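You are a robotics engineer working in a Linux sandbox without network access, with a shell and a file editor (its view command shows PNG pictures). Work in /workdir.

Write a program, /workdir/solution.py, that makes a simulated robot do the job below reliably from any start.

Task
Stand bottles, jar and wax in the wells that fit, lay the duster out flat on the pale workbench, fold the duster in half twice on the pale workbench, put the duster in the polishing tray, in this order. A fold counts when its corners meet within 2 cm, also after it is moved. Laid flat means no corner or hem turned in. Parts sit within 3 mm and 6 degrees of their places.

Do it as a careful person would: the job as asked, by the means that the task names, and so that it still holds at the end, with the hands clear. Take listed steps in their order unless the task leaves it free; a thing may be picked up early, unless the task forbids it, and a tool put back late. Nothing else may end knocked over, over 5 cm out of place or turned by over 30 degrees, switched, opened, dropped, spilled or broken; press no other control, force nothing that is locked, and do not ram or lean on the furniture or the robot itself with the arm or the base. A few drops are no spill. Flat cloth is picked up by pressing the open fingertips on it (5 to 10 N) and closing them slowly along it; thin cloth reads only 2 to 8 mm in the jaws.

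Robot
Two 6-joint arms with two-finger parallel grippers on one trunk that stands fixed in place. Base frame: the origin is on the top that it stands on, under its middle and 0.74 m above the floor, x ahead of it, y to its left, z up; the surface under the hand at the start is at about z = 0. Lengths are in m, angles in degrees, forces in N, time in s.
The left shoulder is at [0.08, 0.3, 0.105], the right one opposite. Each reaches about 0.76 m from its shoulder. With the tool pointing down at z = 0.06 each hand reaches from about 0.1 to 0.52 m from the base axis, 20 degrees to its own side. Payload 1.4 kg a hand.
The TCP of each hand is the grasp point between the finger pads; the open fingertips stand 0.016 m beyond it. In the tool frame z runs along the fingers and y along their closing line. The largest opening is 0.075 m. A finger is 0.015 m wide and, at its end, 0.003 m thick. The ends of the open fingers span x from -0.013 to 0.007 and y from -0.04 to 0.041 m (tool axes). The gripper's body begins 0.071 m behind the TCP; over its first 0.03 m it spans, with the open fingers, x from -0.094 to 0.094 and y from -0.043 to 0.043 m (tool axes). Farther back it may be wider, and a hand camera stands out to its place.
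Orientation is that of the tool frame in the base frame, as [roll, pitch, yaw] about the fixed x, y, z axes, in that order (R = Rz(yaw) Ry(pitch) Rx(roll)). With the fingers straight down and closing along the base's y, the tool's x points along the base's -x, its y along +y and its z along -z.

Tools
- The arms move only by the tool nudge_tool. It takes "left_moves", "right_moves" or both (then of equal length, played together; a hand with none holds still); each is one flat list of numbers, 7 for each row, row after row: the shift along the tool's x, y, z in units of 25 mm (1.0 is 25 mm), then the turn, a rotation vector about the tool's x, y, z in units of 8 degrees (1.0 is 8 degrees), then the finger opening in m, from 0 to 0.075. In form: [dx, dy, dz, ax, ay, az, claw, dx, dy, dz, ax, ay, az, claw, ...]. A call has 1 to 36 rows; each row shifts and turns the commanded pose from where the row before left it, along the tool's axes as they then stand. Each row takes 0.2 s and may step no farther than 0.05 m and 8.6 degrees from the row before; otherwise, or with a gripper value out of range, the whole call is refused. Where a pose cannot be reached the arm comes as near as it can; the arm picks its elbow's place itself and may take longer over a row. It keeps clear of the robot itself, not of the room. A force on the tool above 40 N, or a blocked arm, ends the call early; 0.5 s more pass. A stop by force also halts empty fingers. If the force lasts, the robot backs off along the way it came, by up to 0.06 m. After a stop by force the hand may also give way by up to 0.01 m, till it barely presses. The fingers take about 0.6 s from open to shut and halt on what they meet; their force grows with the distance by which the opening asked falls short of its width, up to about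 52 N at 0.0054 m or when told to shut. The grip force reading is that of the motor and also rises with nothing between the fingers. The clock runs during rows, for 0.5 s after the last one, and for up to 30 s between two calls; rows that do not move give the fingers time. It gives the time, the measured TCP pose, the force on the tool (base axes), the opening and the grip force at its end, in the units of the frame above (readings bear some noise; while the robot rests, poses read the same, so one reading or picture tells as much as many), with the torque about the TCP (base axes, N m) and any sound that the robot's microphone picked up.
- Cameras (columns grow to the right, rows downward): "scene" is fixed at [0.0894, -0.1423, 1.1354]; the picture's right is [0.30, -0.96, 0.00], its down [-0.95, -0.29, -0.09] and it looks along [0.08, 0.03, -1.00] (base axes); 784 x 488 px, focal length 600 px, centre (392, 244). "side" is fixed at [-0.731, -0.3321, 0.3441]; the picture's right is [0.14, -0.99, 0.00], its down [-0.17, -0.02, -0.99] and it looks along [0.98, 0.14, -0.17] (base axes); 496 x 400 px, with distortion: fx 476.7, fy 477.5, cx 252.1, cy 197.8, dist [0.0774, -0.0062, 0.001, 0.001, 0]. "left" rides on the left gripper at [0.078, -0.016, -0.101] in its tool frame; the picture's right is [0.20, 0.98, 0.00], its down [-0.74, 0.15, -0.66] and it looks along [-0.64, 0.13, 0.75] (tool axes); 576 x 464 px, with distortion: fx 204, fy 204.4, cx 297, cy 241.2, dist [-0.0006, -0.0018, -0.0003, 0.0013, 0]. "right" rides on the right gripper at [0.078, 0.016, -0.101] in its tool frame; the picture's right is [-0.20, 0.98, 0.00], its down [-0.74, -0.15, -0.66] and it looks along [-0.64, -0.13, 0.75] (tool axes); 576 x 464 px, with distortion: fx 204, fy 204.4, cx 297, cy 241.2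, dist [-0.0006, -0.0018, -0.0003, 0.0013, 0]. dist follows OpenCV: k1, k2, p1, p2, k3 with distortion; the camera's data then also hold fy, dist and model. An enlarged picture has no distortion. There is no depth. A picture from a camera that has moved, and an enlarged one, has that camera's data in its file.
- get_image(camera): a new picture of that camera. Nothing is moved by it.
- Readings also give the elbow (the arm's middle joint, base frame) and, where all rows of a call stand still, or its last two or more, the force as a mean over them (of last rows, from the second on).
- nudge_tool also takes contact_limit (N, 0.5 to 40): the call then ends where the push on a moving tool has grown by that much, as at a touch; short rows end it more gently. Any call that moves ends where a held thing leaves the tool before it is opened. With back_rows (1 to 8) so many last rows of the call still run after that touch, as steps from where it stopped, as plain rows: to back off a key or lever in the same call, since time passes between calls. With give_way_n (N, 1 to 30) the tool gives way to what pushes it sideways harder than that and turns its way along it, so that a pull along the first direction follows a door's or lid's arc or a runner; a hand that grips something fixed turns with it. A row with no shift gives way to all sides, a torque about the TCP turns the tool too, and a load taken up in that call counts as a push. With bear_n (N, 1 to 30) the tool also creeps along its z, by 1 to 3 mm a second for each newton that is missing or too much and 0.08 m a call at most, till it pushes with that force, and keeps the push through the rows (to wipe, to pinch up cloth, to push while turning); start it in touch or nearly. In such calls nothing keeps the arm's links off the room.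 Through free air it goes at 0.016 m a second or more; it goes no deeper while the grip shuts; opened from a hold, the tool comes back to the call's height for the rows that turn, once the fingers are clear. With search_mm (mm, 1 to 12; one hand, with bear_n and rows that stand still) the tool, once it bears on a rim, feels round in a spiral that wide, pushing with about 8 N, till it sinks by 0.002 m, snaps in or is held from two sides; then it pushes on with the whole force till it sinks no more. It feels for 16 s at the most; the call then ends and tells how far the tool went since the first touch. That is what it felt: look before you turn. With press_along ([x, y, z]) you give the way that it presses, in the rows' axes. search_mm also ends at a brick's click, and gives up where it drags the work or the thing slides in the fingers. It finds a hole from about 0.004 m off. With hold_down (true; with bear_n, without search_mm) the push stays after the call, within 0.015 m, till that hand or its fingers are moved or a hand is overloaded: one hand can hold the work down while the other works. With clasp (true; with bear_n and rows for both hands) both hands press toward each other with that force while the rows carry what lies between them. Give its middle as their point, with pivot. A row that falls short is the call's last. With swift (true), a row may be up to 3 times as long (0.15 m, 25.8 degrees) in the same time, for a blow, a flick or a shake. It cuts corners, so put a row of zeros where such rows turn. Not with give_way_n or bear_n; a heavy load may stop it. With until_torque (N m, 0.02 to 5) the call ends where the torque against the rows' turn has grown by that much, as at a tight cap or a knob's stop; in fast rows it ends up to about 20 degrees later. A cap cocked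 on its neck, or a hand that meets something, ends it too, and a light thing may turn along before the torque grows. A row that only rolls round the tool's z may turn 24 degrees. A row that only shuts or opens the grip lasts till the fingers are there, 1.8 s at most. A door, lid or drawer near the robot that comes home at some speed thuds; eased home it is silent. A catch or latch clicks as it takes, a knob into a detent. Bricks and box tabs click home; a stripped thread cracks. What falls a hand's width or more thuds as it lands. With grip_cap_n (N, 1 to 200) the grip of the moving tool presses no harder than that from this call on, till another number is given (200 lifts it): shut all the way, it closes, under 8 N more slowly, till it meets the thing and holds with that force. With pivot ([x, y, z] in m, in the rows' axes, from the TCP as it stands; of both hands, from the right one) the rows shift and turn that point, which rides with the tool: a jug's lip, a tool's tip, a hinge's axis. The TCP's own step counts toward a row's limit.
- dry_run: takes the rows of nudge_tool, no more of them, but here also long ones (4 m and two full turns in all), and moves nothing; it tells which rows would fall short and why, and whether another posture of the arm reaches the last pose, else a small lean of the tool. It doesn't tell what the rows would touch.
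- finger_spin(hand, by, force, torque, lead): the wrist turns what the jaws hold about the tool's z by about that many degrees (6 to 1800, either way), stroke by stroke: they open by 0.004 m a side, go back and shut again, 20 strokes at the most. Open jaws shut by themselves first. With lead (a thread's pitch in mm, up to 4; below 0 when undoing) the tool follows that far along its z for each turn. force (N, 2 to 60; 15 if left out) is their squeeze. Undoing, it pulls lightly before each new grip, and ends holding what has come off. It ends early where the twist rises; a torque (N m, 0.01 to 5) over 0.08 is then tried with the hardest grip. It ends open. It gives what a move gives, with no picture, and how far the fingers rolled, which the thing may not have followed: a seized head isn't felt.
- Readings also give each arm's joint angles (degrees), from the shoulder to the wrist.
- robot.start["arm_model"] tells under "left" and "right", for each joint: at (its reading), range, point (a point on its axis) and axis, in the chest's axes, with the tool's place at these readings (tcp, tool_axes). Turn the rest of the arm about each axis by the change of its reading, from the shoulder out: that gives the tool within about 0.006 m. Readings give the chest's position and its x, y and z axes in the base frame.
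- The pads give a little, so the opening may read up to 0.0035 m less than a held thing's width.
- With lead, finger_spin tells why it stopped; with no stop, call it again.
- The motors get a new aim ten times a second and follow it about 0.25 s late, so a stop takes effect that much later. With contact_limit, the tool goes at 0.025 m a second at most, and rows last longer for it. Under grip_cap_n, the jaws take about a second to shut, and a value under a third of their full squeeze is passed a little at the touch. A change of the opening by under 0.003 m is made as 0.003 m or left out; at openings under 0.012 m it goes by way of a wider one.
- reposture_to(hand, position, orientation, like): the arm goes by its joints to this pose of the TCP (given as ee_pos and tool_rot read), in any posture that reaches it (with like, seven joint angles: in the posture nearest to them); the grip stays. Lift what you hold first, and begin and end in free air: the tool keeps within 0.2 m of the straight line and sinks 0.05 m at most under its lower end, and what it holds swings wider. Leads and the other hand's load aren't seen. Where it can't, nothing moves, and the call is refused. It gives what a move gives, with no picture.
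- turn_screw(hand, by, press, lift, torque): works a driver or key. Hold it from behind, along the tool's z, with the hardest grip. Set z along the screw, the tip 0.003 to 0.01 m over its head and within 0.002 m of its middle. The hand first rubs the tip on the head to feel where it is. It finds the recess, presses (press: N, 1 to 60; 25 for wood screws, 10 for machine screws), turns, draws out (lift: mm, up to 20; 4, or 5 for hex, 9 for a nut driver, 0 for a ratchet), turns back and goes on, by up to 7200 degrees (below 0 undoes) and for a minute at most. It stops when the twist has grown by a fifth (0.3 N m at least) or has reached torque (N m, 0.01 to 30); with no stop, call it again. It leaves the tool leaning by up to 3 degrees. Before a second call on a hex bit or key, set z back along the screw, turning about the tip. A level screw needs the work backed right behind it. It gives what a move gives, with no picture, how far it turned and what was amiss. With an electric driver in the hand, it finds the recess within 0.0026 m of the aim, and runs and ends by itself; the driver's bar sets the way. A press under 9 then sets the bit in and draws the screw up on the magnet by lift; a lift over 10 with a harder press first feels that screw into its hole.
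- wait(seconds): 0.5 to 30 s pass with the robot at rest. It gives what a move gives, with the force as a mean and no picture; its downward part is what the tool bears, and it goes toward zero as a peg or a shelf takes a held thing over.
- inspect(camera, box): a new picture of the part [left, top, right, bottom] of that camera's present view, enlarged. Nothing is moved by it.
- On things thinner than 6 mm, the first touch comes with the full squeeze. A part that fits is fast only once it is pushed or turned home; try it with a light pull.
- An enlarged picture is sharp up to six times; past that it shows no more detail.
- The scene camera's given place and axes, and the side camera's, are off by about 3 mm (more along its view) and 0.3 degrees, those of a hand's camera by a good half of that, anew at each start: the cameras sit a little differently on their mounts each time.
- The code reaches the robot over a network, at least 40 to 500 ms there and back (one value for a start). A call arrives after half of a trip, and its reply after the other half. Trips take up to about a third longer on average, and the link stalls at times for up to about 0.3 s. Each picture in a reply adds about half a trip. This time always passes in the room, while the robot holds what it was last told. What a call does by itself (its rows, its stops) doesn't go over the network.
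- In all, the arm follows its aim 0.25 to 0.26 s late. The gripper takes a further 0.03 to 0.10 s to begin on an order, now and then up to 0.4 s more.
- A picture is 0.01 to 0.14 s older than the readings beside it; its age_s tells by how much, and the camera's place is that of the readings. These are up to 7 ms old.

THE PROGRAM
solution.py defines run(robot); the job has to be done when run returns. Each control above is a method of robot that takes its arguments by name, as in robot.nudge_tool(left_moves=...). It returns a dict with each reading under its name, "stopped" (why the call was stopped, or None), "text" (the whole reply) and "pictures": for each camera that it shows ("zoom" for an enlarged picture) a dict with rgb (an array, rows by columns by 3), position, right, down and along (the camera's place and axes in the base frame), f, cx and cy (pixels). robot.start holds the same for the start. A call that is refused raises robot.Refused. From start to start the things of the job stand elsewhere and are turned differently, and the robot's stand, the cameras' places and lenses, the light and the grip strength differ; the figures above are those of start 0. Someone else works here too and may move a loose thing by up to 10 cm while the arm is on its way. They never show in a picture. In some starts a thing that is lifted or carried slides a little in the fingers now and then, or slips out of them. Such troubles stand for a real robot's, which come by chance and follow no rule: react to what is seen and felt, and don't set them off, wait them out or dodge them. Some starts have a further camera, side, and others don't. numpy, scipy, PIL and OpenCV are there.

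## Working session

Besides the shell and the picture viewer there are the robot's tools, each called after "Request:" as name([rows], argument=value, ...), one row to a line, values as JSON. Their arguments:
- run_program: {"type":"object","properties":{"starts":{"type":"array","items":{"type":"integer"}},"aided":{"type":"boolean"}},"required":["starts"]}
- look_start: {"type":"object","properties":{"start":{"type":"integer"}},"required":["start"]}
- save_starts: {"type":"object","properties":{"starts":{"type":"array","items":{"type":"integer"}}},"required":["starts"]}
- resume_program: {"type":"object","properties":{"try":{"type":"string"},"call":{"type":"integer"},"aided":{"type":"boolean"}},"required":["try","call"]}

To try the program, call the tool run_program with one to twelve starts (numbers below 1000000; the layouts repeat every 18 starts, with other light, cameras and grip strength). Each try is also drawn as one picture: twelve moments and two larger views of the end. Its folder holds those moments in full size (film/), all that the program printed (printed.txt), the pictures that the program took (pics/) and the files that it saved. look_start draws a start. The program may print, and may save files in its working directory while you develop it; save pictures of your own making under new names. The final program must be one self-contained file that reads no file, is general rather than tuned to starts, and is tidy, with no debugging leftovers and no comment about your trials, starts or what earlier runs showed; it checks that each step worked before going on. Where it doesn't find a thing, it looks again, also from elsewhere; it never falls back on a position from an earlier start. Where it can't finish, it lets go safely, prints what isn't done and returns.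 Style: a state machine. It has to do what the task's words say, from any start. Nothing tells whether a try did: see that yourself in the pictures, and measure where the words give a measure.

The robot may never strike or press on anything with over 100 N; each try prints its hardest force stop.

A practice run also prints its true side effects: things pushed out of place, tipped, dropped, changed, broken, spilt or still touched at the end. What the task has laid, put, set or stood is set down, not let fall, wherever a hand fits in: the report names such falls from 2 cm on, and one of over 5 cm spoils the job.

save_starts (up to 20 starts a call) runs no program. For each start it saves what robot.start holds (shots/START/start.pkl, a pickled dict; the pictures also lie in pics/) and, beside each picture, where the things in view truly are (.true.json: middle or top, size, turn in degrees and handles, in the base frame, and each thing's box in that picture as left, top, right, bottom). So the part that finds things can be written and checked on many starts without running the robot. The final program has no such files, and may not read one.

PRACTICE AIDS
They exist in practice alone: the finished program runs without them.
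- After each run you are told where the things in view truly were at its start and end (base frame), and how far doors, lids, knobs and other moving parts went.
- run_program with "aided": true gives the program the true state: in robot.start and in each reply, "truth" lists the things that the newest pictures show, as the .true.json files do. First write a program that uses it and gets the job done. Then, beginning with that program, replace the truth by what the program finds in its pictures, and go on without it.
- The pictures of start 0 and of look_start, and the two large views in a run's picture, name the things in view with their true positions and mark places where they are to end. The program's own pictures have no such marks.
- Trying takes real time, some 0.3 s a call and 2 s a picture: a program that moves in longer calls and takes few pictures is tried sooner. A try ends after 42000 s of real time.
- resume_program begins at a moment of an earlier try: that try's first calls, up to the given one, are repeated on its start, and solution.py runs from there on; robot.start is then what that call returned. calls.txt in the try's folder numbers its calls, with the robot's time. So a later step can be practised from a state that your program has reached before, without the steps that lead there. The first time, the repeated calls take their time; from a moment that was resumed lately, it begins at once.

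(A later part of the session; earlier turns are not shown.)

```bash
cd /workdir; cat parts/60_cloth.py; cat dev/f2.py dev/f7.py; cat solution.py; cut -c1-220 runs/118_start9/log.txt
```

```text
# ------------------------------------------------------------ seeing the duster

SIDE = 0.356


class Tip:
    """A pointed place of the duster's outline, with the directions of its two flanks."""

    def __init__(self, index, place, rays):
        self.index, self.place, self.rays = index, place, rays
        self.inward = heading(rays[0] + rays[1])
        self.angle = abs(wrap(heading(rays[0]) - heading(rays[1])))


class Stretch:
    """A fairly straight part of the outline between two tips, and how well it lies along the weave."""

    def __init__(self, ends, outward, bulge, along_weave):
        self.ends, self.outward, self.bulge, self.along_weave = ends, outward, bulge, along_weave
        self.length = dist(ends[0].place, ends[1].place)
        self.middle = (ends[0].place + ends[1].place) / 2
        self.merit = (min(self.length, 0.34) / 0.1 + 2 * along_weave - bulge / 0.02
                      - sum(abs(tip.angle - 90) for tip in ends) / 60 - max(self.length - 0.37, 0) / 0.03)


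class Outline:
    """The duster as one picture shows it, laid out on the bench."""

    def __init__(self, cam, grid, searched, blocked, level=0.003):
        self.grid, places = grid, grid.places()
        self.rgb, seen = grid.picture(cam, level)
        self.seen = seen & (sample(blocked, project(cam, np.dstack([places, 0 * seen]))) == 0)
        cloth = (yellower_than_wood(self.rgb, self.seen) > 0.23) & seen & searched
        labels, _ = ndimage.label(ndimage.binary_opening(cloth, iterations=2))
        self.mask = ndimage.binary_fill_holes(labels == 1 + np.argmax(np.bincount(labels.ravel(), minlength=2)[1:]))
        self.share = self.mask.sum() * grid.cell ** 2 / SIDE ** 2
        if self.share < 0.015:
            raise Setback("the duster is not to be seen")
        contour = max(cv2.findContours(self.mask.astype(np.uint8), cv2.RETR_EXTERNAL, cv2.CHAIN_APPROX_NONE)[0], key=len)
        self.rim = grid.place(contour[:, 0, ::-1])
        self.cells = places[self.mask]
        self.middle = self.cells.mean(0)
        self.depth = ndimage.distance_transform_edt(self.mask) * grid.cell
        self.in_view = grid.read(ndimage.binary_erosion(self.seen, iterations=int(0.008 / grid.cell)), self.rim)

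    def tips(self):
        """The outline's pointed places that lie in plain view."""
        disc = np.hypot(*(np.indices((41, 41)) - 20)) * self.grid.cell < 0.025
        angles = 360 * self.grid.read(cv2.filter2D(self.mask.astype(np.float32), -1, disc / disc.sum()), self.rim) - 8
        tips = []
        for k in np.flatnonzero((angles == ndimage.minimum_filter1d(angles, 31, mode="wrap")) & (angles < 145) & self.in_view):
            flanks = [self.rim[(k + way * np.arange(5, 28)) % len(self.rim)] for way in (1, -1)]
            middles = [flank.mean(0) for flank in flanks]
            rays = [np.linalg.svd(flank - middle)[2][0] for flank, middle in zip(flanks, middles)]
            rays = [ray * np.sign(ray @ (middle - self.rim[k])) for ray, middle in zip(rays, middles)]
            apex = middles[0] + rays[0] * np.linalg.lstsq(np.transpose(rays), middles[1] - middles[0], rcond=None)[0][0]
            if all(dist(self.rim[k], tip.place) > 0.015 for tip in tips):
                tips.append(Tip(k, apex if dist(apex, self.rim[k]) < 0.007 else self.rim[k], rays))
        return tips

    def weave(self):
        """For each cell, the strength of the red check line through it times e to the 4i(its heading)."""
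        red = tints(self.rgb, 1.2)[1]
        xx, xy, yy = (cv2.Sobel(red, cv2.CV_32F, 2 - k, k, ksize=5) for k in (2, 1, 0))
        bend = (xx - yy + 2j * xy)[self.mask]
        strength = np.minimum(abs(bend), np.maximum(-(xx + yy)[self.mask], 0)) * (self.depth[self.mask] > 0.006)
        return np.maximum(strength - 2 * np.median(abs(bend)), 0) * np.exp(2j * np.angle(bend))

    def stretches(self):
        weave, found = self.weave(), []
        for a, b in itertools.permutations(self.tips(), 2):
            along, length = unit(b.place - a.place), dist(a.place, b.place)
            across = np.array([-along[1], along[0]])
            bulge = abs((np.roll(self.rim, -a.index, 0)[:(b.index - a.index) % len(self.rim) + 1] - a.place) @ across).max()
            if length > 0.11 and bulge < 0.06:
                run, depth = ((self.cells - a.place) @ np.column_stack([along, across])).T
                lines = weave[(run > 0) & (run < length) & (abs(depth) < 0.06)]
                match = (lines.sum() * np.exp(-4j * np.radians(heading(along)))).real / (abs(lines).sum() + 1e-9)
                found.append(Stretch((a, b), across * np.sign((a.place - self.middle) @ across), bulge, match))
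        return found

    def on_check_line(self, place, along):
        """The place moved sideways onto the red line that runs near it for some way along a direction."""
        offsets, across = np.arange(-0.014, 0.0141, 0.0005), toward(heading(along) + 90)
        places = place + offsets[:, None, None] * across + np.linspace(-0.005, 0.025, 15)[:, None] * along
        redness = sample(tints(self.rgb, 0.8)[1], self.grid.index(places)[..., ::-1] + 0.5).mean(1)
        return place + offsets[redness.argmax()] * across

    def edge_from(self, place, inward):
        """Where the cloth begins on a line through a place near its edge."""
        line = place + np.arange(-0.02, 0.03, 0.001)[:, None] * inward
        return line[self.grid.read(self.mask, line).argmax()]

    def spot(self, tip, yaw, width):
        """The place nearest to a tip where both open fingers come down on cloth, or None."""
        near = self.cells[np.linalg.norm(self.cells - tip.place, axis=1) < 0.06]
        soles = np.array([side * width / 2 * toward(yaw + 90) + end * 0.005 * toward(yaw) for side in (-1, 1) for end in (-1, 1)])
        near = near[self.grid.read(self.depth, near[:, None] + soles).min(1) > 0.008]
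        return near[np.linalg.norm(near - tip.place, axis=1).argmin()] if len(near) else None


class Sheet:
    """The four-sided figure that fits an outline best, and how far the outline strays from it."""

    def __init__(self, outline):
        rim = outline.rim
        centre, self.size, turn = cv2.minAreaRect(rim.astype(np.float32))
        corners = cv2.boxPoints((centre, self.size, turn)).astype(float)
        for _ in range(2):
            sides = []
            for a, b in zip(corners, np.roll(corners, -1, 0)):
                run, off = (rim - a) @ unit(b - a) / dist(a, b), (rim - a) @ toward(heading(b - a) + 90)
                near = rim[(run > 0.08) & (run < 0.92) & (abs(off) < 0.04)]
                line = cv2.fitLine((1000 * (near if len(near) > 10 else np.array([a, b]))).astype(np.float32), cv2.DIST_L1, 0, 0.01, 0.01)
                dx, dy, x, y = line.ravel()
                sides.append(vec(-dy, dx, (dy * x - dx * y) / 1000))
            crossings = np.cross(np.roll(sides, 1, 0), sides)
            corners = crossings[:, :2] / crossings[:, 2:]
        self.corners, following = corners, np.roll(corners, -1, 0)
        self.lengths = np.linalg.norm(following - corners, axis=1)
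        self.midpoints = (corners + following) / 2
        border = np.vstack([corners + (following - corners) * t for t in np.linspace(0, 1, 100)])
        gaps = np.linalg.norm(border[:, None] - rim, axis=2)
        self.stray = max(gaps.min(0).max(), gaps.min(1).max())
        self.whole, self.middle = outline.in_view.all(), corners.mean(0)

    def ends(self, way):
        """The midpoints of the two opposite sides that lie hindmost and foremost in a direction."""
        k = np.argmin(self.midpoints @ way)
        return self.midpoints[k], self.midpoints[k - 2]

    def fits(self, long, short, under, over, stray):
        """Whether it is a rectangle of these sides, within so much under and over, and the outline keeps to it."""
        excess = np.sort(self.lengths) - [short, short, long, long]
        return bool(self.whole and excess.min() > -under and excess.max() < over and self.stray < stray)


def outline_in(room, cam, low, high, cell=0.0015, level=0.003):
    """The outline of the duster within a rectangle of the bench, or None."""
    grid = Grid(low, high, cell)
    cells = np.dstack([grid.places(), np.full(grid.shape, level)]).reshape(-1, 3)
    behind = [hidden_by(cells, cam["position"], t.foot, t.radius + 0.007, t.height + 0.004) for t in room.tray.containers]
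    searched = ((cells[:, 0] < room.front + 0.04) & ~np.any(behind, 0)).reshape(grid.shape)
    blocked = room.arm_mask(cam) if cam["position"][2] > OVERHEAD else finger_mask(cam["rgb"])
    try:
        return Outline(cam, grid, searched, blocked, level)
    except Setback:
        return None


def search_duster(room):
    """The duster's rough outline, sought over all the bench: from above, past the arms, then with the hand cameras."""
    rig, bench = room.rig, ((-0.1, -0.9), (0.75, 0.9), 0.004, 0.015)

    def views():
        yield rig.picture("scene")
        room.clear_view(np.vstack([patch((0.1, y - 0.15), (0.45, y + 0.15)) for y in (-0.55, 0.55)]))
        yield rig.picture("scene")
        for y, arm in itertools.product((0.55, 0.1), rig.arms):
            yield look_at(room, arm, patch((0.1, arm.side * y - 0.15), (0.45, arm.side * y + 0.15)))

    for cam in views():
        outline = outline_in(room, cam, *bench)
        if outline:
            return outline
    raise Setback("the duster is not to be seen")


def see_duster(room, low, high, level=0.003):
    """The duster's outline, from an enlarged picture of where it should lie, or else of where it is found."""
    rig, low, high = room.rig, vec(low), vec(high)
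    for _ in range(3):
        room.clear_view(patch(low, high))
        cam = rig.close_up("scene", rig.scene, patch(low - 0.03, high + 0.03))
        room.survey(cam)
        outline = outline_in(room, cam, low - 0.03, high + 0.03, level=level)
        rim = (outline or search_duster(room)).rim
        if outline and outline.in_view.all():
            return outline
        covered = outline and (rim.min(0) > low).all() and (rim.max(0) < high).all()
        low, high = rim.min(0) - 0.04, rim.max(0) + 0.04
        if covered:
            break
    arm = rig.arms[0 if rim[:, 1].mean() > 0 else 1]
    other = outline_in(room, look_at(room, arm, patch(low, high)), low - 0.03, high + 0.03, level=level)
    if other and (other.in_view.all() or not outline):
        return other
    if not outline:
        raise Setback("the duster is not to be seen")
    return outline
from w import *
def peek(F,tag,at,size=0.2,top=0.06):
    rig=F.rig; pts=np.array([vec(at[:2]+np.array([a*.11,b*size]),z) for a in(-1,1) for b in(-1,1) for z in(0,top)])
    if 'side' in G.side: rig.close_up('side',G.side['side'],pts)
    else: rig.close_up('scene',rig.scene,pts)
    log(' ',tag,[float(a.reading('width')) for a in rig.arms],[mm(a.tip()) for a in rig.arms],mm(corners()),gaps())
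GIVE=(3,10,4)
def ridge(F,outline,gather=0.07,bias=0.0,force=7,end=0.09):
    sheet=Sheet(outline); right,left=sheet.ends(vec(0,1)); along=unit(left-right); middle=sheet.middle+bias*toward(heading(along)-90)
    P=F.hands.together(*(F.hands.pinches(arm,middle+arm.side*(end+gather/2)*along,heading(along)-90,OPEN,-arm.side*gather/2*along) for arm in F.rig.arms))
    log('ridge',[(mm(p.spot),p.lean) for p in P])
    F.hands.come_down(P)
    steps=np.linspace(0,1,9); F.hands.press(P,vec([0]*9,steps,1,1),None,force)
    peek(F,'pushed',middle)
    F.rig.rise(F.rig.arms,0.07); peek(F,'left',middle)
def wishes(F,spots,z,w,yaw=0): return [Wish(arm,vec(spots[arm is F.near],z),upright(yaw),w,GIVE) for arm in F.rig.arms]
def straddle(F,outline,z=0.02,bias=0.0):
    sheet=Sheet(outline); closed,loose=sheet.ends(vec(1,0)); across=unit(loose-closed); off=vec(0,bias*F.side); arms=F.rig.arms
    spots=[closed+0.022*across+off,loose-0.019*across+off]
    course=grant(F.room,[wishes(F,spots,h,OPEN,heading(across)) for h in(z,0.045,0.07,0.09)])[::-1]
    log('straddle',mm(spots))
    for arm,pose in zip(arms,course[0]): F.room.travel(arm,arm.joints_for(*pose),OPEN)
    F.rig.follow(arms,course[1:3],step=0.015); F.rig.settle(arms,course[2])
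    F.rig.follow(arms,course[3:],step=0.01); F.rig.settle(arms,course[3]); peek(F,'down',sheet.middle)
    F.rig.hold(arms,vec(np.arange(0.069,0.0125,-0.007),0,0,0),12); F.rig.hold(arms,rows=2,grip_cap_n=40); F.rig.hold(arms,grip_cap_n=200); peek(F,'shut',sheet.middle)
    for a in arms: a.holding=True
    return spots
def abreast(F,x,span,stations):
    return grant(F.room,[wishes(F,[vec(x+k*span/2,F.side*y) for k in(-1,1)],z,w) for y,z,w in stations])
def lay(F,spots,L=0.15):
    (x,y),span=np.mean(spots,0)*[1,F.side],dist(*spots)+0.003; arms=F.rig.arms
    lift=[(y,z,0) for z in(0.04,0.08,0.13,L+0.025)]
    lay=[(y,z,0) for y,z in((0.1,L+0.025),(0.18,L+0.022),(0.265,L+0.018),(0.26,L+0.003),(0.17,L-0.022),(0.11,0.09),(0.06,0.045),(0.025,0.015))]
    leave=[(0.01,0.02,0.03),(-0.02,0.022,0.03),(-0.045,0.028,0.03),(-0.05,0.07,0.03)]
    course=abreast(F,x,span,lift+lay+leave)
    F.hands.run(arms,lines(arms,course[:4]+course[3:4]*3,0.02,7.5)); peek(F,'hang',vec(x,y*F.side),0.12,0.2)
    F.hands.run(arms,lines(arms,course[4:7]+course[6:7]*3,0.025,7.5)); peek(F,'out',vec(x,0.25*F.side),0.12,0.2)
    F.hands.run(arms,lines(arms,course[7:9],0.015,7.5)); peek(F,'touch',vec(x,0.2*F.side),0.12,0.16)
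    F.hands.run(arms,lines(arms,course[9:-4],0.02,7.5))
    F.release(course[-4:],0.03)
def start(robot,run,n):
    job,name=load_job(robot,run,n); G.side={'side':load(glob.glob(f'/workdir/shots/{run.split("start")[1]}/pics/*side.png')[0])} if glob.glob(f'/workdir/shots/{run.split("start")[1]}/pics/*side.png') else {}
    G.rec.start=dict(G.rec.start,pictures=dict(G.rec.start.get('pictures',{}),**G.side)); install(); return job
def lag(F,tag,at,pic=True):
    rig=F.rig; pts=np.array([vec(at[:2]+np.array([a*.03,b*.05]),z) for a in(-1,1) for b in(-1,1) for z in(0,0.045)])
    rig.close_up('side',G.side['side'],pts); C=corners(); o=np.argsort(C[:,1]); lo,hi=sorted(o[:2]),sorted(o[2:])
    log('   ',tag,'w',float(F.near.reading('width')),'z',mm(F.near.tip()[2]),'len',mm([C[0,1]-C[1,1],C[3,1]-C[2,1]]),'d',mm((C[0]-C[3])[:2]),mm((C[1]-C[2])[:2]))
def trial(F,spot,yaw,ends,force,z,pace=0.005):
    H,arm=F.hands,F.near; log('trial',mm(spot),ends,force,z); p=F.upright_pinch(arm,spot,yaw,OPEN)
    if arm.tip()[2]>0.1: F.come_over(p,0.014)
    else: arm.hold(OPEN,2); arm.follow([p.pose(0.014)]); arm.settle(*p.pose(0.014))
    arm.follow([p.pose(0.006)],step=0.008); lag(F,'before',spot)
    for end in ends:
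        arm.hold(OPEN,3); H.stroke([p],closing(OPEN,end,pace),force); arm.follow([p.pose(z)]*2,step=0.008); lag(F,'stroke',spot)
    ws=vec(np.arange(end-0.008,0.013,-0.008),0,0,0); arm.hold(ws,len(ws)); arm.hold(rows=2,grip_cap_n=40); arm.hold(grip_cap_n=200); lag(F,'shut',spot)
    arm.follow([p.pose(0.06)],step=0.015); lag(F,'up',vec(spot,0)); arm.follow([p.pose(0.012)],step=0.015)
    for k,w in enumerate((0.025,0.025,0.03)):
        arm.follow([p.pose(0.014)]); arm.hold(w,2); arm.follow([p.pose(0.005)],step=0.008); H.stroke([p],[w]*7+list(np.arange(w,OPEN,0.007))+[OPEN]*2,6)
    arm.follow([p.pose(0.03)],step=0.015); lag(F,'undone',spot)
def come_over(F,pinch,height,hold_z=0.03):
    arm,other,pose=pinch.arm,F.rig.other(pinch.arm),pinch.pose(height)
    ws=[Wish(arm,vec(pinch.spot,0.065),pinch.R,pinch.width,(10,10,10))]
    if other.holding:
        place=vec(other.tip()[:2],hold_z)
        aside=grant(F.room,[[Wish(other,place,upright(other.attitude[0]),give=(3,10,3)),Wish(arm,vec(pinch.spot,0.008),pose[1],pinch.width,FIXED)]])[0][0]
        log('   aside',ang(aside[1])); other.follow([aside],step=0.015); other.settle(*aside); ws.append(Wish(other,place,aside[1],give=FIXED))
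    F.room.travel(arm,arm.joints_for(*grant(F.room,[ws])[0][0]),pinch.width)
    arm.follow([pose],step=0.015); arm.settle(*pose)
def ang(Rm):
    yaw=heading(Rm[:,1])-90; roll=np.degrees(np.arcsin(Rm[2,1])); z=rot_z(-yaw)@Rm[:,2]
    return 'yaw%4d roll%4d lean%4d'%(yaw,roll,np.degrees(np.arctan2(z[0],-z[2])))
def ruck2(F,p,ends,z):
    H,arm=F.hands,p.arm; come_over(F,p,0.016); arm.follow([p.pose(0.006)],step=0.008); lag(F,'before',p.spot)
    for k,end in enumerate(ends):
        if k: arm.follow([p.pose(0.018)]*2,step=0.008); arm.hold(OPEN,3); arm.follow([p.pose(0.007)],step=0.008)
        H.stroke([p],closing(OPEN,end,0.005),8); lag(F,'stroke',p.spot)
    arm.follow([p.pose(z+0.005)]*2,step=0.008); lag(F,'raised',p.spot)
    arm.hold(0.0,3); H.clamp([p],0.0); lag(F,'shut',p.spot); log('   w',[float(a.reading('width')) for a in F.rig.arms])
def take2(F,o,ends_e,ends_c,z=0.018,bias=0.0,lean_c=0):
    closed,loose=Sheet(o).ends(vec(1,0)); v=unit(loose-closed); off=vec(0,bias*F.side)
    spots=[closed+0.022*v+off,loose-0.018*v+off]
    ruck2(F,F.upright_pinch(F.near,spots[1],heading(v),OPEN),ends_e,z)
    ruck2(F,Pinch(F.far,spots[0],heading(v),lean_c,OPEN),ends_c,z)
    return spots
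def strokes(F,p,ends):
    H,arm=F.hands,p.arm; arm.follow([p.pose(0.006)],step=0.008)
    for k,end in enumerate(ends):
        if k: arm.follow([p.pose(0.018)]*2,step=0.008); arm.hold(OPEN,3); arm.follow([p.pose(0.007)],step=0.008)
        H.stroke([p],closing(OPEN,end,0.005),8); lag(F,'stroke',p.spot); log('     tip',mm(arm.tip()),mm(corners()[:,:2]))
def shut(F,p,z,lean):
    arm=p.arm; q=Pinch(arm,p.spot,p.yaw,lean,OPEN)
    arm.follow([p.pose(z+0.005),q.pose(z+0.002)],step=0.008); arm.settle(*q.pose(z))
    for k in range(4):
        arm.hold(vec(0.013,0,0,0),4); F.hands.clamp([q],0.0); lag(F,'shut',p.spot); log('     w',[float(a.reading('width')) for a in F.rig.arms],mm(arm.tip()),mm(corners()[:,:2]))
        if arm.reading('width')<0.005: break
        arm.hold(0.025,2); arm.follow([(q.pose(z)[0]+[0,0.005*(-1)**k,0],q.pose(z)[1])])
def take3(F,o,ends_e,ends_c,z=0.018,bias=0.0,lean_e=-42,lean_c=10,lean_c2=30):
    closed,loose=Sheet(o).ends(vec(1,0)); v=unit(loose-closed); off=vec(0,bias*F.side)
    spots=[closed+0.022*v+off,loose-0.018*v+off]
    p=F.upright_pinch(F.near,spots[1],heading(v),OPEN); F.come_over(p,0.016); strokes(F,p,ends_e); shut(F,p,z,lean_e)
    p=Pinch(F.far,spots[0],heading(v),lean_c,OPEN); arm=F.far
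    log('   gaps',[mm(F.room.clearance(arm,arm.joints_for(*p.pose(h)),OPEN,touching=True)) for h in(0,0.03,0.065)],mm(F.room.clearance(F.near,F.near.motor_joints(),0,touching=True,others=False)))
    ws=[Wish(arm,vec(p.spot,0.065),p.R,OPEN,(10,10,10)),Wish(F.near,F.near.tip(),F.near.pose()[1],give=FIXED)]
    F.room.travel(arm,arm.joints_for(*grant(F.room,[ws])[0][0]),OPEN); arm.follow([p.pose(0.016)],step=0.015); arm.settle(*p.pose(0.016))
    strokes(F,p,ends_c); shut(F,p,z,lean_c2)
    return spots
def shut(F,p,z):
    arm=p.arm; arm.follow([p.pose(z+0.005)]*2,step=0.008)
    for k in range(4):
        ws=vec(np.arange(arm.width-0.004,0.0125,-0.004),0,0,0); arm.hold(ws,len(ws)); F.hands.clamp([p],0.0); lag(F,'shut',p.spot); log('     w',[float(a.reading('width')) for a in F.rig.arms],mm(arm.tip()),mm(corners()[:,:2]))
        if arm.reading('width')<0.005: break
        arm.hold(0.025,2); arm.follow([(p.pose(z+0.005)[0]+[0,0.005*(-1)**k,0],p.pose(z)[1])])
def take3(F,o,ends_e,ends_c,z=0.018,bias=0.0,lean_c=20):
    closed,loose=Sheet(o).ends(vec(1,0)); v=unit(loose-closed); off=vec(0,bias*F.side)
    spots=[closed+0.022*v+off,loose-0.018*v+off]
    p=F.upright_pinch(F.near,spots[1],heading(v),OPEN); F.come_over(p,0.016); strokes(F,p,ends_e); shut(F,p,z)
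    p=Pinch(F.far,spots[0],heading(v),lean_c,OPEN); arm=F.far
    aside=grant(F.room,[[Wish(F.near,vec(spots[1],0.025),upright(heading(v)),give=(3,10,3)),Wish(arm,vec(p.spot,0.012),p.R,OPEN,FIXED)]])[0][0]
    log('   aside',ang(aside[1])); F.near.follow([aside],step=0.015); F.near.settle(*aside)
    held=Wish(F.near,vec(spots[1],0.025),aside[1],give=FIXED)
    way=[c[0] for c in grant(F.room,[[Wish(arm,vec(p.spot-[0,dy*F.side],h),p.R,OPEN,(10,10,10)),held] for dy,h in((0,0.05),(0.03,0.07),(0.08,0.09))])][::-1]
    F.room.travel(arm,arm.joints_for(*way[0]),OPEN); arm.follow(way[1:]+[p.pose(0.018)],step=0.015); arm.settle(*p.pose(0.018)); lag(F,'over',p.spot); peek(F,'over',p.spot+[0.07,0])
    strokes(F,p,ends_c); shut(F,p,z)
    return spots
from f2 import *
def shot(F,tag,at,size=(0.1,0.12),z=(0,0.3),scene=False):
    rig=F.rig; pts=np.array([vec(at[:2]+np.array([a,b])*size,h) for a in(-1,1) for b in(-1,1) for h in z])
    if 'side' in G.side: rig.close_up('side',G.side['side'],pts)
    if scene or 'side' not in G.side: rig.close_up('scene',rig.scene,pts)
    log(' ',tag,[float(a.reading('width')) for a in rig.arms],[mm(a.tip()) for a in rig.arms],mm(corners()),gaps())
import f3
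DRY='smoke' in sys.modules
def shove(F,o,way):
    m=Sheet(o).middle
    F.hands.push([next(F.hands.pinches(F.near,m+[0,F.side*0.1],-90*F.side,OPEN,way))])
def closed_corner(F,job):
    for k in range(3):
        o=job.look(); C=Sheet(o).corners; inner=C[np.argsort(C[:,0])[:2]]; a,b=inner[np.argsort(inner[:,1]*F.side)]
        along=unit(b-a); inward=toward(heading(along)-90*F.side)
        g=f3.EdgeGrip(F.near,o.edge_from(a+0.016*along,inward)+[0,0.08*DRY],inward,0.032+0.004*k,[(0.041+0.004*k,-0.002),(0.028,-0.002),(0.013,0.001)])
        f3.scoop(F,g,8,'M1',False)
        if F.near.reading('width')>0.001: return g
        F.near.holding=False; F.rig.rise([F.near],0.04)
def lift(F,p,stations):
    for k,(x,y,z,lean) in enumerate(stations):
        F.hands.carry([F.near],[[vec(x,y*F.side,z,-90*F.side,lean)]],0.015); F.near.hold(rows=3)
        shot(F,'lift',F.near.tip()+[0,0.04*F.side,0],z=(0,z+0.03),scene=k>1)
def air_grip(F,lean=60,depth=0.018):
    arm,H=F.far,F.hands; C=corners(); two=C[np.argsort(np.linalg.norm(C-F.near.tip(),axis=1)+np.abs(C[:,1]-F.near.tip()[1]))[:2]]
    if os.getcwd()=='/tmp/off': two=np.array([F.near.tip()+[0.01,-0.02,-0.16]]*2)
    corner=two.mean(0); up=unit(F.near.tip()-corner); yaw=90*F.side
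    R=attitude(yaw,lean); inward=unit(vec(0,F.side,0)-up*up[1]*F.side); goal=corner+0.025*up+depth*inward
    log('air',mm(two),mm(goal))
    def pose(back): return goal-back*R[:,2]-R@FINGERTIP,R
    log('   slack',[int(slack(arm.joints_for(*pose(b)))) for b in(0,0.08)],'clear',[mm(F.room.clearance(arm,arm.joints_for(*pose(b)),OPEN)) for b in(0,0.08)])
    F.room.travel(arm,arm.joints_for(*pose(0.09)),OPEN); arm.settle(*pose(0.09)); hand_picture(F.rig,arm)
    arm.follow([pose(0)],step=0.015); arm.settle(*pose(0)); hand_picture(F.rig,arm); shot(F,'round',goal,(0.06,0.08),(goal[2]-0.05,goal[2]+0.08))
    ws=vec(np.arange(0.069,0.0125,-0.008),0,0,0); arm.hold(ws,len(ws)); arm.hold(rows=2,grip_cap_n=40); arm.hold(grip_cap_n=200)
    arm.attitude,arm.holding=(yaw,lean),arm.reading('width')>0.001; hand_picture(F.rig,arm); shot(F,'shut',goal,(0.06,0.08),(goal[2]-0.05,goal[2]+0.08))
def two(F,middle,span,tilt,leans):
    d=span/2*vec(0,F.side*toward(tilt)[0],toward(tilt)[1])
    return [vec(middle+d,-90*F.side,leans[0]),vec(middle-d,90*F.side,leans[1])][::F.side]
def hang_fold(F,ell=0.16):
    H,arms=F.hands,F.rig.arms; a,b=F.near.tip(),F.far.tip(); span=dist(a,b); tilt=heading([(a-b)[1]*F.side,(a-b)[2]]); m=(a+b)/2; cy=0.03*F.side
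    l0=vec(F.near.attitude[1],F.far.attitude[1]); l1=vec(30,15); goal=vec(0.4,cy,0.4); log('span',mm(span),int(tilt))
    H.carry(arms,[two(F,m+(goal-m)*t,span,tilt*(1-t),l0+(l1-l0)*t) for t in(0.25,0.5,0.75,1)])
    at=lambda x,z: two(F,vec(x,cy,z),span,0,l1)
    H.carry(arms,[at(0.43,0.42)]); shot(F,'hang',goal,z=(0.03,0.45)); H.shake(arms,2); shot(F,'shaken',goal,z=(0.03,0.45))
    f=F.room.front; H.carry(arms,[at(*s) for s in((f+0.06,0.35),(f+0.07,0.22),(f-0.05,0.17),(0.2,0.165))]); shot(F,'laid',vec(0.32,cy),(0.15,0.12),(0,0.2),True)
    C=corners(); xe=np.sort(C[:,0])[2:].mean(); xf=xe-0.178; log('xe',mm(xe))
    arc=[(xf+ell*r*np.sin(np.radians(f)),ell*r*np.cos(np.radians(f))+0.004) for f,r in((0,0.95),(30,0.92),(55,0.92),(78,0.96),(87,1))]
    H.carry(arms,[at(*s) for s in arc[:2]],0.015); shot(F,'arc',vec(0.32,cy),(0.15,0.12),(0,0.2))
    H.carry(arms,[at(*s) for s in arc[2:]],0.015); shot(F,'down',vec(0.32,cy),(0.15,0.12),(0,0.08),True)
    x=xf+ell; F.release(H.course(arms,[at(x,0.012),at(x+0.015,0.018),at(x+0.045,0.022),at(x+0.06,0.06)]),0.03)
import sys; sys.path.insert(0,'/workdir/dev')
import f2,os
from f12 import *
def run(robot):
    job=f2.start(robot,'117_start9',400); job.folder.__init__(job.hands); F=job.folder
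    o=job.look(); end,mid=face_grip(F,o); drag(F,end,mid)
    if not DRY: go(job,'return_tray',return_tray=1,park_tray=0)
402 see [[401,170,1],[391,162,13],[399,175,3],[401,165,2]] 0.27 top 0.018 share 0.25 [175,179,175,173] stray 4 whole 1 [17, 5, 5, 18, 15, 10]
412     before [0.0749, 0.0397] [299,1,20] [[401,167,1],[391,158,13],[399,171,3],[401,161,2]] [18, 4, 6, 18, 15, 10]
415     half [0.0749, 0.0394] [303,23,17] [[401,167,1],[391,158,13],[399,171,3],[401,161,2]] [18, 4, 6, 18, 15, 10]
418     in [0.0749, 0.0394] [305,39,17] [[402,166,1],[392,158,13],[399,170,3],[401,161,2]] [17, 5, 5, 17, 14, 9]
424     shut [0.0749, 0.0026] [302,30,18] [[402,165,1],[394,151,12],[400,168,3],[402,159,2]] [19, 4, 6, 20, 15, 9]
425 ['yaw  -6 roll  55 lean   0', 'yaw   0 roll  45 lean   0', 'yaw   0 roll  35 lean   0', 'yaw   0 roll  14 lean   0', 'yaw   0 roll   0 lean   0', 'yaw   0 roll -10 lean   0', 'yaw   0 roll -10 lean   0', 'yaw   0 rol
426     lifted [0.0749, 0.0026] [319,-79,63] [[400,47,1],[394,30,12],[398,50,3],[400,41,2]] [21, 4, 6, 22, 16, 9]
428     rim [0.0749, 0.0026] [320,-172,74] [[397,-54,1],[391,-70,12],[395,-51,3],[397,-60,2]] [20, 4, 6, 21, 15, 9]
430     over [0.0749, 0.0026] [319,-260,68] [[389,-126,1],[384,-135,19],[388,-124,1],[390,-131,3]] [20, 2, 5, 21, 17, 7]
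432     laid [0.0749, 0.0026] [315,-365,20] [[383,-222,7],[381,-239,18],[382,-219,9],[383,-225,8]] [20, 3, 3, 21, 17, 6]
434     released [0.0749, 0.0256] [319,-385,86] [[383,-222,7],[381,-239,18],[382,-219,9],[383,-226,8]] [20, 3, 4, 21, 16, 7]
435 == return_tray t=806 wall 617 cpu 1
438 wells ['[1,1]', '[0,0]', '[-1,1]', '[0,0]'] [283,-293] 90
439 see [[383,-222,7],[381,-239,18],[382,-219,9],[383,-226,8]] 0.24 top 0.046 share 0.24 [164,165,176,181] stray 9 whole 1 [20, 3, 4, 21, 16, 7]
439 limit park_tray
439 end
```

```bash
cd /workdir; cat parts/20_arm.py; cat parts/50_slide.py
```

```text
# ---------------------------------------------------------------------- arms

UPPER_ARM, FOREARM, FOREARM_BEND, WRIST = 0.264, 0.2523, 13.76, 0.0738
WRIST_TO_TCP = np.array([0.044, 0.0, 0.1667])
FINGERTIP = np.array([-0.003, 0.0, 0.016])
JOINT_LOW = np.array([-140.0, -80.0, 26.0, -83.0, -80.0, -113.0])
JOINT_HIGH = np.array([140.0, 112.0, 168.0, 83.0, 80.0, 113.0])
OPEN = 0.075
# Spread of the errors that an arm is calibrated for: joint zeros (degrees), base shift (mm),
# base tilt (degrees), elbow sag (degrees per metre of lever), camera mount (mm, degrees).
ERROR_SPREAD = vec([0.4, 0.5, 1.0, 3, 2.5, 3], [10, 8, 3], [0.25, 0.25], [2.0], [1.7] * 3, [0.2] * 3)


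def chain(axis, q):
    """TCP, tool axes and the places of shoulder, elbow, wrist and hand for joint angles q."""
    turn = rot_z(q[0])
    shoulder = axis + 0.02 * turn[:, 0]
    elbow = shoulder + UPPER_ARM * turn @ rot_y(q[1])[:, 2]
    wrist = elbow + FOREARM * turn @ rot_y(q[1] + q[2] - FOREARM_BEND)[:, 2]
    pitch = turn @ rot_y(q[1] + q[2] + q[3])
    hand = wrist + WRIST * pitch[:, 2]
    R = pitch @ rot_x(q[4]) @ rot_z(q[5])
    return hand + R @ WRIST_TO_TCP, R, (shoulder, elbow, wrist, hand)


def solve_chain(axis, p, R):
    """Joint angles for a pose; where it is too far, the elbow's angle lies beyond its limit."""
    hand = p - R @ WRIST_TO_TCP - axis
    yaw = heading(hand)
    local = rot_z(-yaw) @ R
    swing = np.degrees(np.arcsin(np.clip(-local[1, 2], -1, 1)))
    pitch = wrap(heading([local[2, 2], local[0, 2]]) - 120) + 120
    roll = heading((rot_x(-swing) @ rot_y(-pitch) @ local)[:, 0])
    out, up = vec(np.hypot(hand[0], hand[1]) - 0.02, hand[2]) - WRIST * toward(pitch)[::-1]
    cosine = (out ** 2 + up ** 2 - UPPER_ARM ** 2 - FOREARM ** 2) / (2 * UPPER_ARM * FOREARM)
    bend = np.degrees(np.arccos(np.clip(cosine, -1, 1))) - 200 * max(cosine - 1, 0)
    shoulder = heading([up, out]) - heading(vec(UPPER_ARM, 0) + FOREARM * toward(bend))
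    return vec(yaw, shoulder, bend + FOREARM_BEND, pitch - shoulder - bend - FOREARM_BEND, swing, roll)


def slack(q):
    """Degrees that the nearest joint has left to its limit."""
    return float(min((q - JOINT_LOW).min(), (JOINT_HIGH - q).min()))


class Arm:
    """One arm, commanded in true poses; its calibration turns them into motor poses."""

    def __init__(self, rig, name):
        self.rig, self.name = rig, name
        self.side = 1 if name == "left" else -1
        self.axis = np.array([0.06, 0.3 * self.side, 0.105])
        self.errors = np.zeros(len(ERROR_SPREAD))
        self.sightings = []
        self.calibrated = self.holding = self.fell_short = False
        self.attitude = 0.0, 0.0
        self.width = min(self.reading("width"), OPEN)
        self.aim = p, R = self.motor_pose()
        self.camera = carried(rig.reply["pictures"][name], R.T, -R.T @ p)
        self.rest = None, None

    def reading(self, what):
        return self.rig.reply[f"{self.name}_{what}"]

    def motor_pose(self):
        roll, pitch, yaw = self.reading("tool_rot")
        return vec(self.reading("ee_pos")), rot_z(yaw) @ rot_y(pitch) @ rot_x(roll)

    def motor_joints(self, pose=None):
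        return solve_chain(self.axis, *(pose or self.motor_pose()))

    def bearing(self, place):
        return heading(np.asarray(place)[:2] - self.axis[:2])

    def radius(self, place):
        return dist(np.asarray(place)[:2], self.axis[:2])

    @staticmethod
    def joint_errors(q, errors):
        lever = FOREARM * np.sin(np.radians(q[1] + q[2] - FOREARM_BEND)) + 0.1 * np.sin(np.radians(q[1:4].sum()))
        return errors[:6] + vec(0, 0, errors[11] * (lever - 0.25), 0, 0, 0)

    def true_pose(self, q, errors=None):
        errors = self.errors if errors is None else errors
        p, R, _ = chain(self.axis, q + self.joint_errors(q, errors))
        tilt = rot(vec(errors[9:11], 0))
        return self.axis + tilt @ (p - self.axis) + errors[6:9] / 1000, tilt @ R

    def joints_for(self, p, R):
        untilt = rot(vec(-self.errors[9:11], 0))
        q = solve_chain(self.axis, self.axis + untilt @ (p - self.errors[6:9] / 1000 - self.axis), untilt @ R)
        return q - self.joint_errors(q, self.errors)

    def pose(self):
        return self.true_pose(self.motor_joints())

    def aimed(self):
        return self.true_pose(self.motor_joints(self.aim))

    def tip(self):
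        p, R = self.pose()
        return p + R @ FINGERTIP

    def raised(self, height):
        """The aimed pose with the fingertips higher, pitched outward if the arm needs that."""
        p, R = self.aimed()
        tip, across = p + R @ FINGERTIP + height * UP, vec(toward(self.bearing(p) - 90), 0)
        poses = [(tip - axes @ FINGERTIP, axes) for axes in (rot(across * pitch) @ R for pitch in range(0, 31, 2))]
        return max(poses, key=lambda pose: min(slack(self.joints_for(*pose)), 2))

    def true_camera(self, cam, q, errors=None):
        """A picture of this hand's camera with the camera put where it truly was."""
        errors = self.errors if errors is None else errors
        p0, R0, _ = chain(self.axis, q)
        p, R = self.true_pose(q, errors)
        turn = R @ rot(errors[15:18]) @ R0.T
        offset = R0.T @ (cam["position"] - p0) + errors[12:15] / 1000
        return carried(cam, turn, p + R @ offset - turn @ cam["position"])

    def learn(self, cam, q, seen, covariance):
        """Add a measured place of the hand camera and fit the arm's errors to all so far."""
        bare = [{k: c[k] for k in ("position", "right", "down", "along")} for c in (cam, seen)]
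        weight = np.linalg.inv(np.linalg.cholesky(covariance + np.diag([0.6] * 3 + [0.04] * 3)))
        self.sightings.append((bare[0], q, bare[1], weight))
        self.errors = least_squares(self.misfit, self.errors, loss="soft_l1", f_scale=2.0,
                                    x_scale=ERROR_SPREAD).x

    def misfit(self, errors):
        parts = [errors / ERROR_SPREAD]
        for cam, q, seen, weight in self.sightings:
            model = self.true_camera(cam, q, errors)
            turn = sum(np.outer(model[k], seen[k]) for k in ("right", "down", "along"))
            parts.append(weight @ vec(1000 * (model["position"] - seen["position"]), rotvec(turn)))
        return np.concatenate(parts)

    def spheres(self, q, width):
        """Centres and radii of balls that enclose the arm; the fingers' ten come first."""
        p, R = self.true_pose(q)
        shoulder, elbow, wrist, hand = chain(self.axis, q)[2]
        crank = elbow + 0.06 * rot_z(q[0]) @ rot_y(q[1] + q[2] - 90)[:, 2]
        finger = [(-0.003, 0.002, 0.008, 0.008), (-0.012, 0.005, -0.012, 0.014), (-0.008, 0.01, -0.036, 0.015),
                  (-0.04, 0.01, -0.035, 0.016), (-0.078, 0.01, -0.05, 0.016)]
        balls = [(x, s * (width / 2 + y), z, r) for x, y, z, r in finger for s in (-1, 1)]
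        balls += [(x, y, -0.08, 0.026) for x in (-0.02, -0.07) for y in (-0.02, 0.02)]
        balls += [(0.085, -0.016 * self.side, -0.105, 0.02), (0.035, 0, -0.115, 0.015), (-0.044, 0, -0.12, 0.035)]
        balls = np.array(balls)
        motor = hand - 0.066 * rot_z(q[0]) @ rot_y(q[1:4].sum())[:, 0]
        links = [motor, hand, wrist, elbow, crank]
        links += [a + (b - a) * t for a, b in ((shoulder, elbow), (crank, wrist)) for t in (0.25, 0.5, 0.75)]
        return (np.vstack([p + balls[:, :3] @ R.T, links]),
                vec(balls[:, 3], 0.043, 0.045, 0.05, 0.055, 0.045, [0.04] * 6))

    def resting_spheres(self):
        if self.rest[0] is not self.aim:
            self.rest = self.aim, self.spheres(self.motor_joints(self.aim), OPEN)
        return self.rest[1]

    def sweep(self, q0, q1):
        """Joint angles, one set for each row, along a straight line in joint space."""
        poses = [chain(self.axis, q0 + (q1 - q0) * k / 8)[:2] for k in range(9)]
        longest = max(max(dist(a[0], b[0]) / 0.044, np.linalg.norm(rotvec(a[1].T @ b[1])) / 8)
                      for a, b in zip(poses, poses[1:]))
        count = int(max(1, np.ceil(8 * longest)))
        return [q0 + (q1 - q0) * k / count for k in range(1, count + 1)]

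    def rows(self, path, widths):
        rows, (p0, R0) = [], self.aim
        for q, self.width in zip(path, widths):
            p1, R1, _ = chain(self.axis, q)
            rows += vec(R0.T @ (p1 - p0) / 0.025, rotvec(R0.T @ R1) / 8, self.width).tolist()
            p0, R0 = p1, R1
        return rows

    def note_aim(self, path, options):
        """Keep track of the commanded pose, which a stop or a press leaves off the path's end."""
        text, (now, axes) = self.rig.reply["text"], self.motor_pose()
        p, R = chain(self.axis, path[-1])[:2]
        if "the measured one" in text:
            p, R = now, axes
        elif self.rig.reply["stopped"] or "search_mm" in options:
            p, R = now, min((chain(self.axis, q) for q in path), key=lambda pose: dist(pose[0], now))[1]
        elif "bear_n" in options:
            p = vec(p[:2], now[2])
        self.aim, self.fell_short = (p, R), f"{self.name} hand out of reach" in text and dist(p, now) > 0.015

    def play(self, path, width=None, **options):
        return self.rig.play([self], [path], width, **options)

    def follow(self, poses, **options):
        return self.rig.follow([self], [[pose] for pose in poses], **options)

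    def shift(self, by, **options):
        return self.rig.shift([self], by, **options)

    def hold(self, width=None, rows=1, **options):
        return self.rig.hold([self], width, rows, **options)

    def settle(self, p, R):
        self.rig.settle([self], [(p, R)])


def lines(arms, stations, step, turn):
    """For each arm the joint angles, row by row, along straight lines through its poses."""
    paths, last = [[] for _ in arms], [arm.aimed() for arm in arms]
    for poses in stations:
        moves = [(p1 - p0, rotvec(R0.T @ R1)) for (p0, R0), (p1, R1) in zip(last, poses)]
        count = int(np.ceil(max(max(np.linalg.norm(d) / step, np.linalg.norm(w) / turn, 1) for d, w in moves)))
        for arm, path, (p, R), (d, w) in zip(arms, paths, last, moves):
            path += [arm.joints_for(p + d * k / count, R @ rot(w * k / count)) for k in range(1, count + 1)]
        last = poses
    return paths


class Rig:
    """The robot's calls, with the last readings kept."""

    def __init__(self, robot):
        self.robot, self.reply = robot, robot.start
        self.scene = robot.start["pictures"]["scene"]
        self.arms = [Arm(self, "left"), Arm(self, "right")]

    def other(self, arm):
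        return self.arms[arm is self.arms[0]]

    def play(self, arms, paths, width=None, **options):
        """Run joint paths of equal length together; gives why they were stopped, or None."""
        if any(min(map(slack, path)) < min(slack(arm.motor_joints(arm.aim)), 0) - 2 for arm, path in zip(arms, paths)):
            raise Setback("a pose on the way is out of reach")
        widths = [np.broadcast_to(arm.width if width is None else width, len(paths[0])) for arm in arms]
        for first in range(0, len(paths[0]), 36):
            parts = [path[first:first + 36] for path in paths]
            moves = {f"{arm.name}_moves": arm.rows(part, w[first:]) for arm, part, w in zip(arms, parts, widths)}
            self.reply = self.robot.nudge_tool(**moves, **options)
            for arm, part in zip(arms, parts):
                arm.note_aim(part, options)
            if self.reply["stopped"]:
                return self.reply["stopped"]
        return "a hand fell short of its pose" if any(arm.fell_short for arm in arms) else None

    def follow(self, arms, stations, step=0.04, turn=7.5, **options):
        return self.play(arms, lines(arms, stations, step, turn), **options)

    def shift(self, arms, by, **options):
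        return self.follow(arms, [[(p + by, R) for p, R in (arm.aimed() for arm in arms)]], **options)

    def rise(self, arms, height, **options):
        return self.follow(arms, [[arm.raised(height) for arm in arms]], step=0.015, **options)

    def hold(self, arms, width=None, rows=1, **options):
        """Stand still, with a new opening if one is given."""
        return self.play(arms, [[arm.motor_joints(arm.aim)] * rows for arm in arms], width, **options)

    def settle(self, arms, poses, within=0.001):
        """Take out what the soft joints leave between the tools and their poses."""
        for _ in range(3):
            if all(dist(p, now) < within and np.linalg.norm(rotvec(axes.T @ R)) < 700 * within
                   for (p, R), (now, axes) in zip(poses, (arm.pose() for arm in arms))):
                break
            for arm in arms:
                arm.aim = arm.motor_pose()
            if self.follow(arms, [poses]):
                break

    def picture(self, camera):
        return self.robot.get_image(camera=camera)["pictures"][camera]

    def close_up(self, camera, view, points, pad=4):
        """An enlarged picture of the part of a view that holds the points."""
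        size = np.array(view["rgb"].shape[1::-1])
        pixels = project(view, points)
        low = np.clip(pixels.min(0) - pad, 0, size - 24)
        high = np.clip(pixels.max(0) + pad, low + 24, size)
        return self.robot.inspect(camera=camera, box=[int(v) for v in (*low, *high)])["pictures"]["zoom"]

# ----------------------------------------------------------- sliding the tray

RIM_SPOTS = ([(vec(side * 0.1166, y), 90) for side in (-1, 1) for y in (-0.13, -0.09, -0.04, 0.0, 0.04)]
             + [(vec(x, -0.1566), 0) for x in (-0.08, 0.0, 0.08)])


def tray_from_above(room):
    """Measure the tray's place with the scene camera; gives the enlarged picture, or None."""
    rig, tray = room.rig, room.tray
    for again in (False, True):
        if again:
            believed = vec(tray.middle, tray.yaw)
            if tray.find(rig.picture("scene"), tray.yaw + np.arange(-51, 52, 3)) < 0.25:
                tray.put(believed)
                break
        points = tray.to_base(patch((-0.13, -0.17), (0.13, 0.17)))
        room.clear_view(points)
        view = rig.close_up("scene", rig.scene, np.vstack([tray.outline(0.02), tray.outline(0, 0.1)]))
        blocked, believed = room.arm_mask(view), vec(tray.middle, tray.yaw)
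        pixels = project(view, points)
        shown = in_picture(view, pixels) & (sample(blocked, pixels) == 0)
        if shown.mean() > 0.55 and tray.fit(view, blocked, 20) > (0.3 if again else 0.48):
            return view
        tray.put(believed)
    return None


def find_tray(room):
    """Measure the tray's place, from above or else with a hand camera; gives the picture."""
    view, tray = tray_from_above(room), room.tray
    if view is not None:
        return view
    for arm in sorted((a for a in room.rig.arms if a.calibrated), key=lambda a: -a.radius(tray.middle)):
        for q in tray_views(room, arm, 3):
            room.travel(arm, q, OPEN)
            view, believed = hand_picture(room.rig, arm), vec(tray.middle, tray.yaw)
            if tray.fit(view, finger_mask(view["rgb"]), 20) > 0.45:
                return view
            tray.put(believed)
    raise Setback("the tray is not to be seen")


def tray_course(tray, stops):
    """Places (x, y, yaw) of the tray, a small step apart, on its way through the stops."""
    course = [vec(tray.middle, tray.yaw)]
    for stop in stops:
        start = course[-1]
        move = vec(stop[:2] - start[:2], wrap(stop[2] - start[2]))
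        count = int(max(1, np.linalg.norm(move[:2]) / 0.012, abs(move[2]) / 3))
        course += [start + move * k / count for k in range(1, count + 1)]
    return course


def free_course(tray, goal):
    """The most direct course to the goal on which the tray clears the robot's feet."""
    feet = np.array([vec(0.1, side * y) for side in (1, -1) for y in np.linspace(0.2, 0.4, 9)]
                    + [0.05 * toward(angle) for angle in range(-90, 91, 30)])

    def gap(place):
        return np.linalg.norm(np.maximum(abs((feet - place[:2]) @ rot_z(place[2])[:2, :2]) - TRAY_HALF, 0), axis=1).min()

    out, back = (vec(max(place[0], 0.29), np.clip(place[1], -0.08, 0.08)) for place in (tray.middle, goal))
    for stops in ([], [vec(out, tray.yaw)], [vec(back, goal[2])], [vec(out, tray.yaw), vec(back, goal[2])]):
        course = tray_course(tray, [*stops, goal])
        straight_at_sides = all(abs(place[1]) < 0.2 or abs(wrap(place[2] - 90, 180)) < 10 for place in course[3:])
        if straight_at_sides and min(map(gap, course)) > min(gap(course[0]), gap(goal), 0.02) - 0.004:
            break
    return course


def rim_pose(place, spot, yaw, lean):
    R = rot_z(place[2]) @ leaning(yaw, lean, yaw)
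    return vec(place[:2], 0) + rot_z(place[2]) @ vec(spot, 0.012) - R @ FINGERTIP, R


def best_rim_grip(room, course):
    """The arm and the poses with which one grip on the rim takes the tray farthest along its course."""
    tray, best = room.tray, (0, None, [])
    for arm, (spot, along), flip, lean in itertools.product(room.rig.arms, RIM_SPOTS, (0, 180), (0, -15, 15, -30, 30)):
        poses, least = [], 90
        cramped = max(0.03 - np.linalg.norm(tray.cloth - spot, axis=1).min(), 0)
        for place in course:
            pose = rim_pose(place, spot, along + flip, lean)
            q = arm.joints_for(*pose)
            if min(slack(q), slack(arm.joints_for(pose[0] + 0.045 * UP, pose[1]))) < 3:
                break
            tray.put(place)
            if room.clearance(arm, q, 0.024, touching=True, others=False) < 0.006:
                break
            poses.append(pose)
            least = min(least, slack(q))
        score = len(poses) * (1 - 30 * cramped) + (min(least, 20) - abs(lean) / 3) / 40
        if len(poses) > 1 and score > best[0]:
            best = score, arm, poses
    tray.put(course[0])
    return best[1:]


def slide_tray(room, goal, within=0.012):
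    """Slide the tray by its rim to a place (x, y, yaw), turning it where there is room to."""
    rig, tray = room.rig, room.tray
    for _ in range(8):
        if dist(tray.middle, goal[:2]) < within and abs(wrap(goal[2] - tray.yaw)) < 300 * within:
            return
        course = free_course(tray, goal)
        arm, poses = best_rim_grip(room, course)
        if arm is None:
            raise Setback("no grip on the tray's rim is within reach")
        p, R = poses[0]
        room.make_way(arm, [arm.joints_for(*pose) for pose in poses[::4]])
        room.travel(arm, arm.joints_for(p + 0.045 * UP, R), 0.024)
        arm.settle(p + 0.03 * UP, R)
        if not arm.follow([(p, R)], step=0.01, contact_limit=15):
            arm.hold(0.0)
            if 0.003 < arm.reading("width") < 0.01:
                if not arm.follow(poses[1:], step=0.015):
                    arm.settle(*poses[-1])
                tray.put(course[np.argmin([dist(pose[0], arm.pose()[0]) for pose in poses])])
        arm.hold(0.024)
        arm.shift(0.04 * UP)
        find_tray(room)
    raise Setback("the tray did not get to its place")
```

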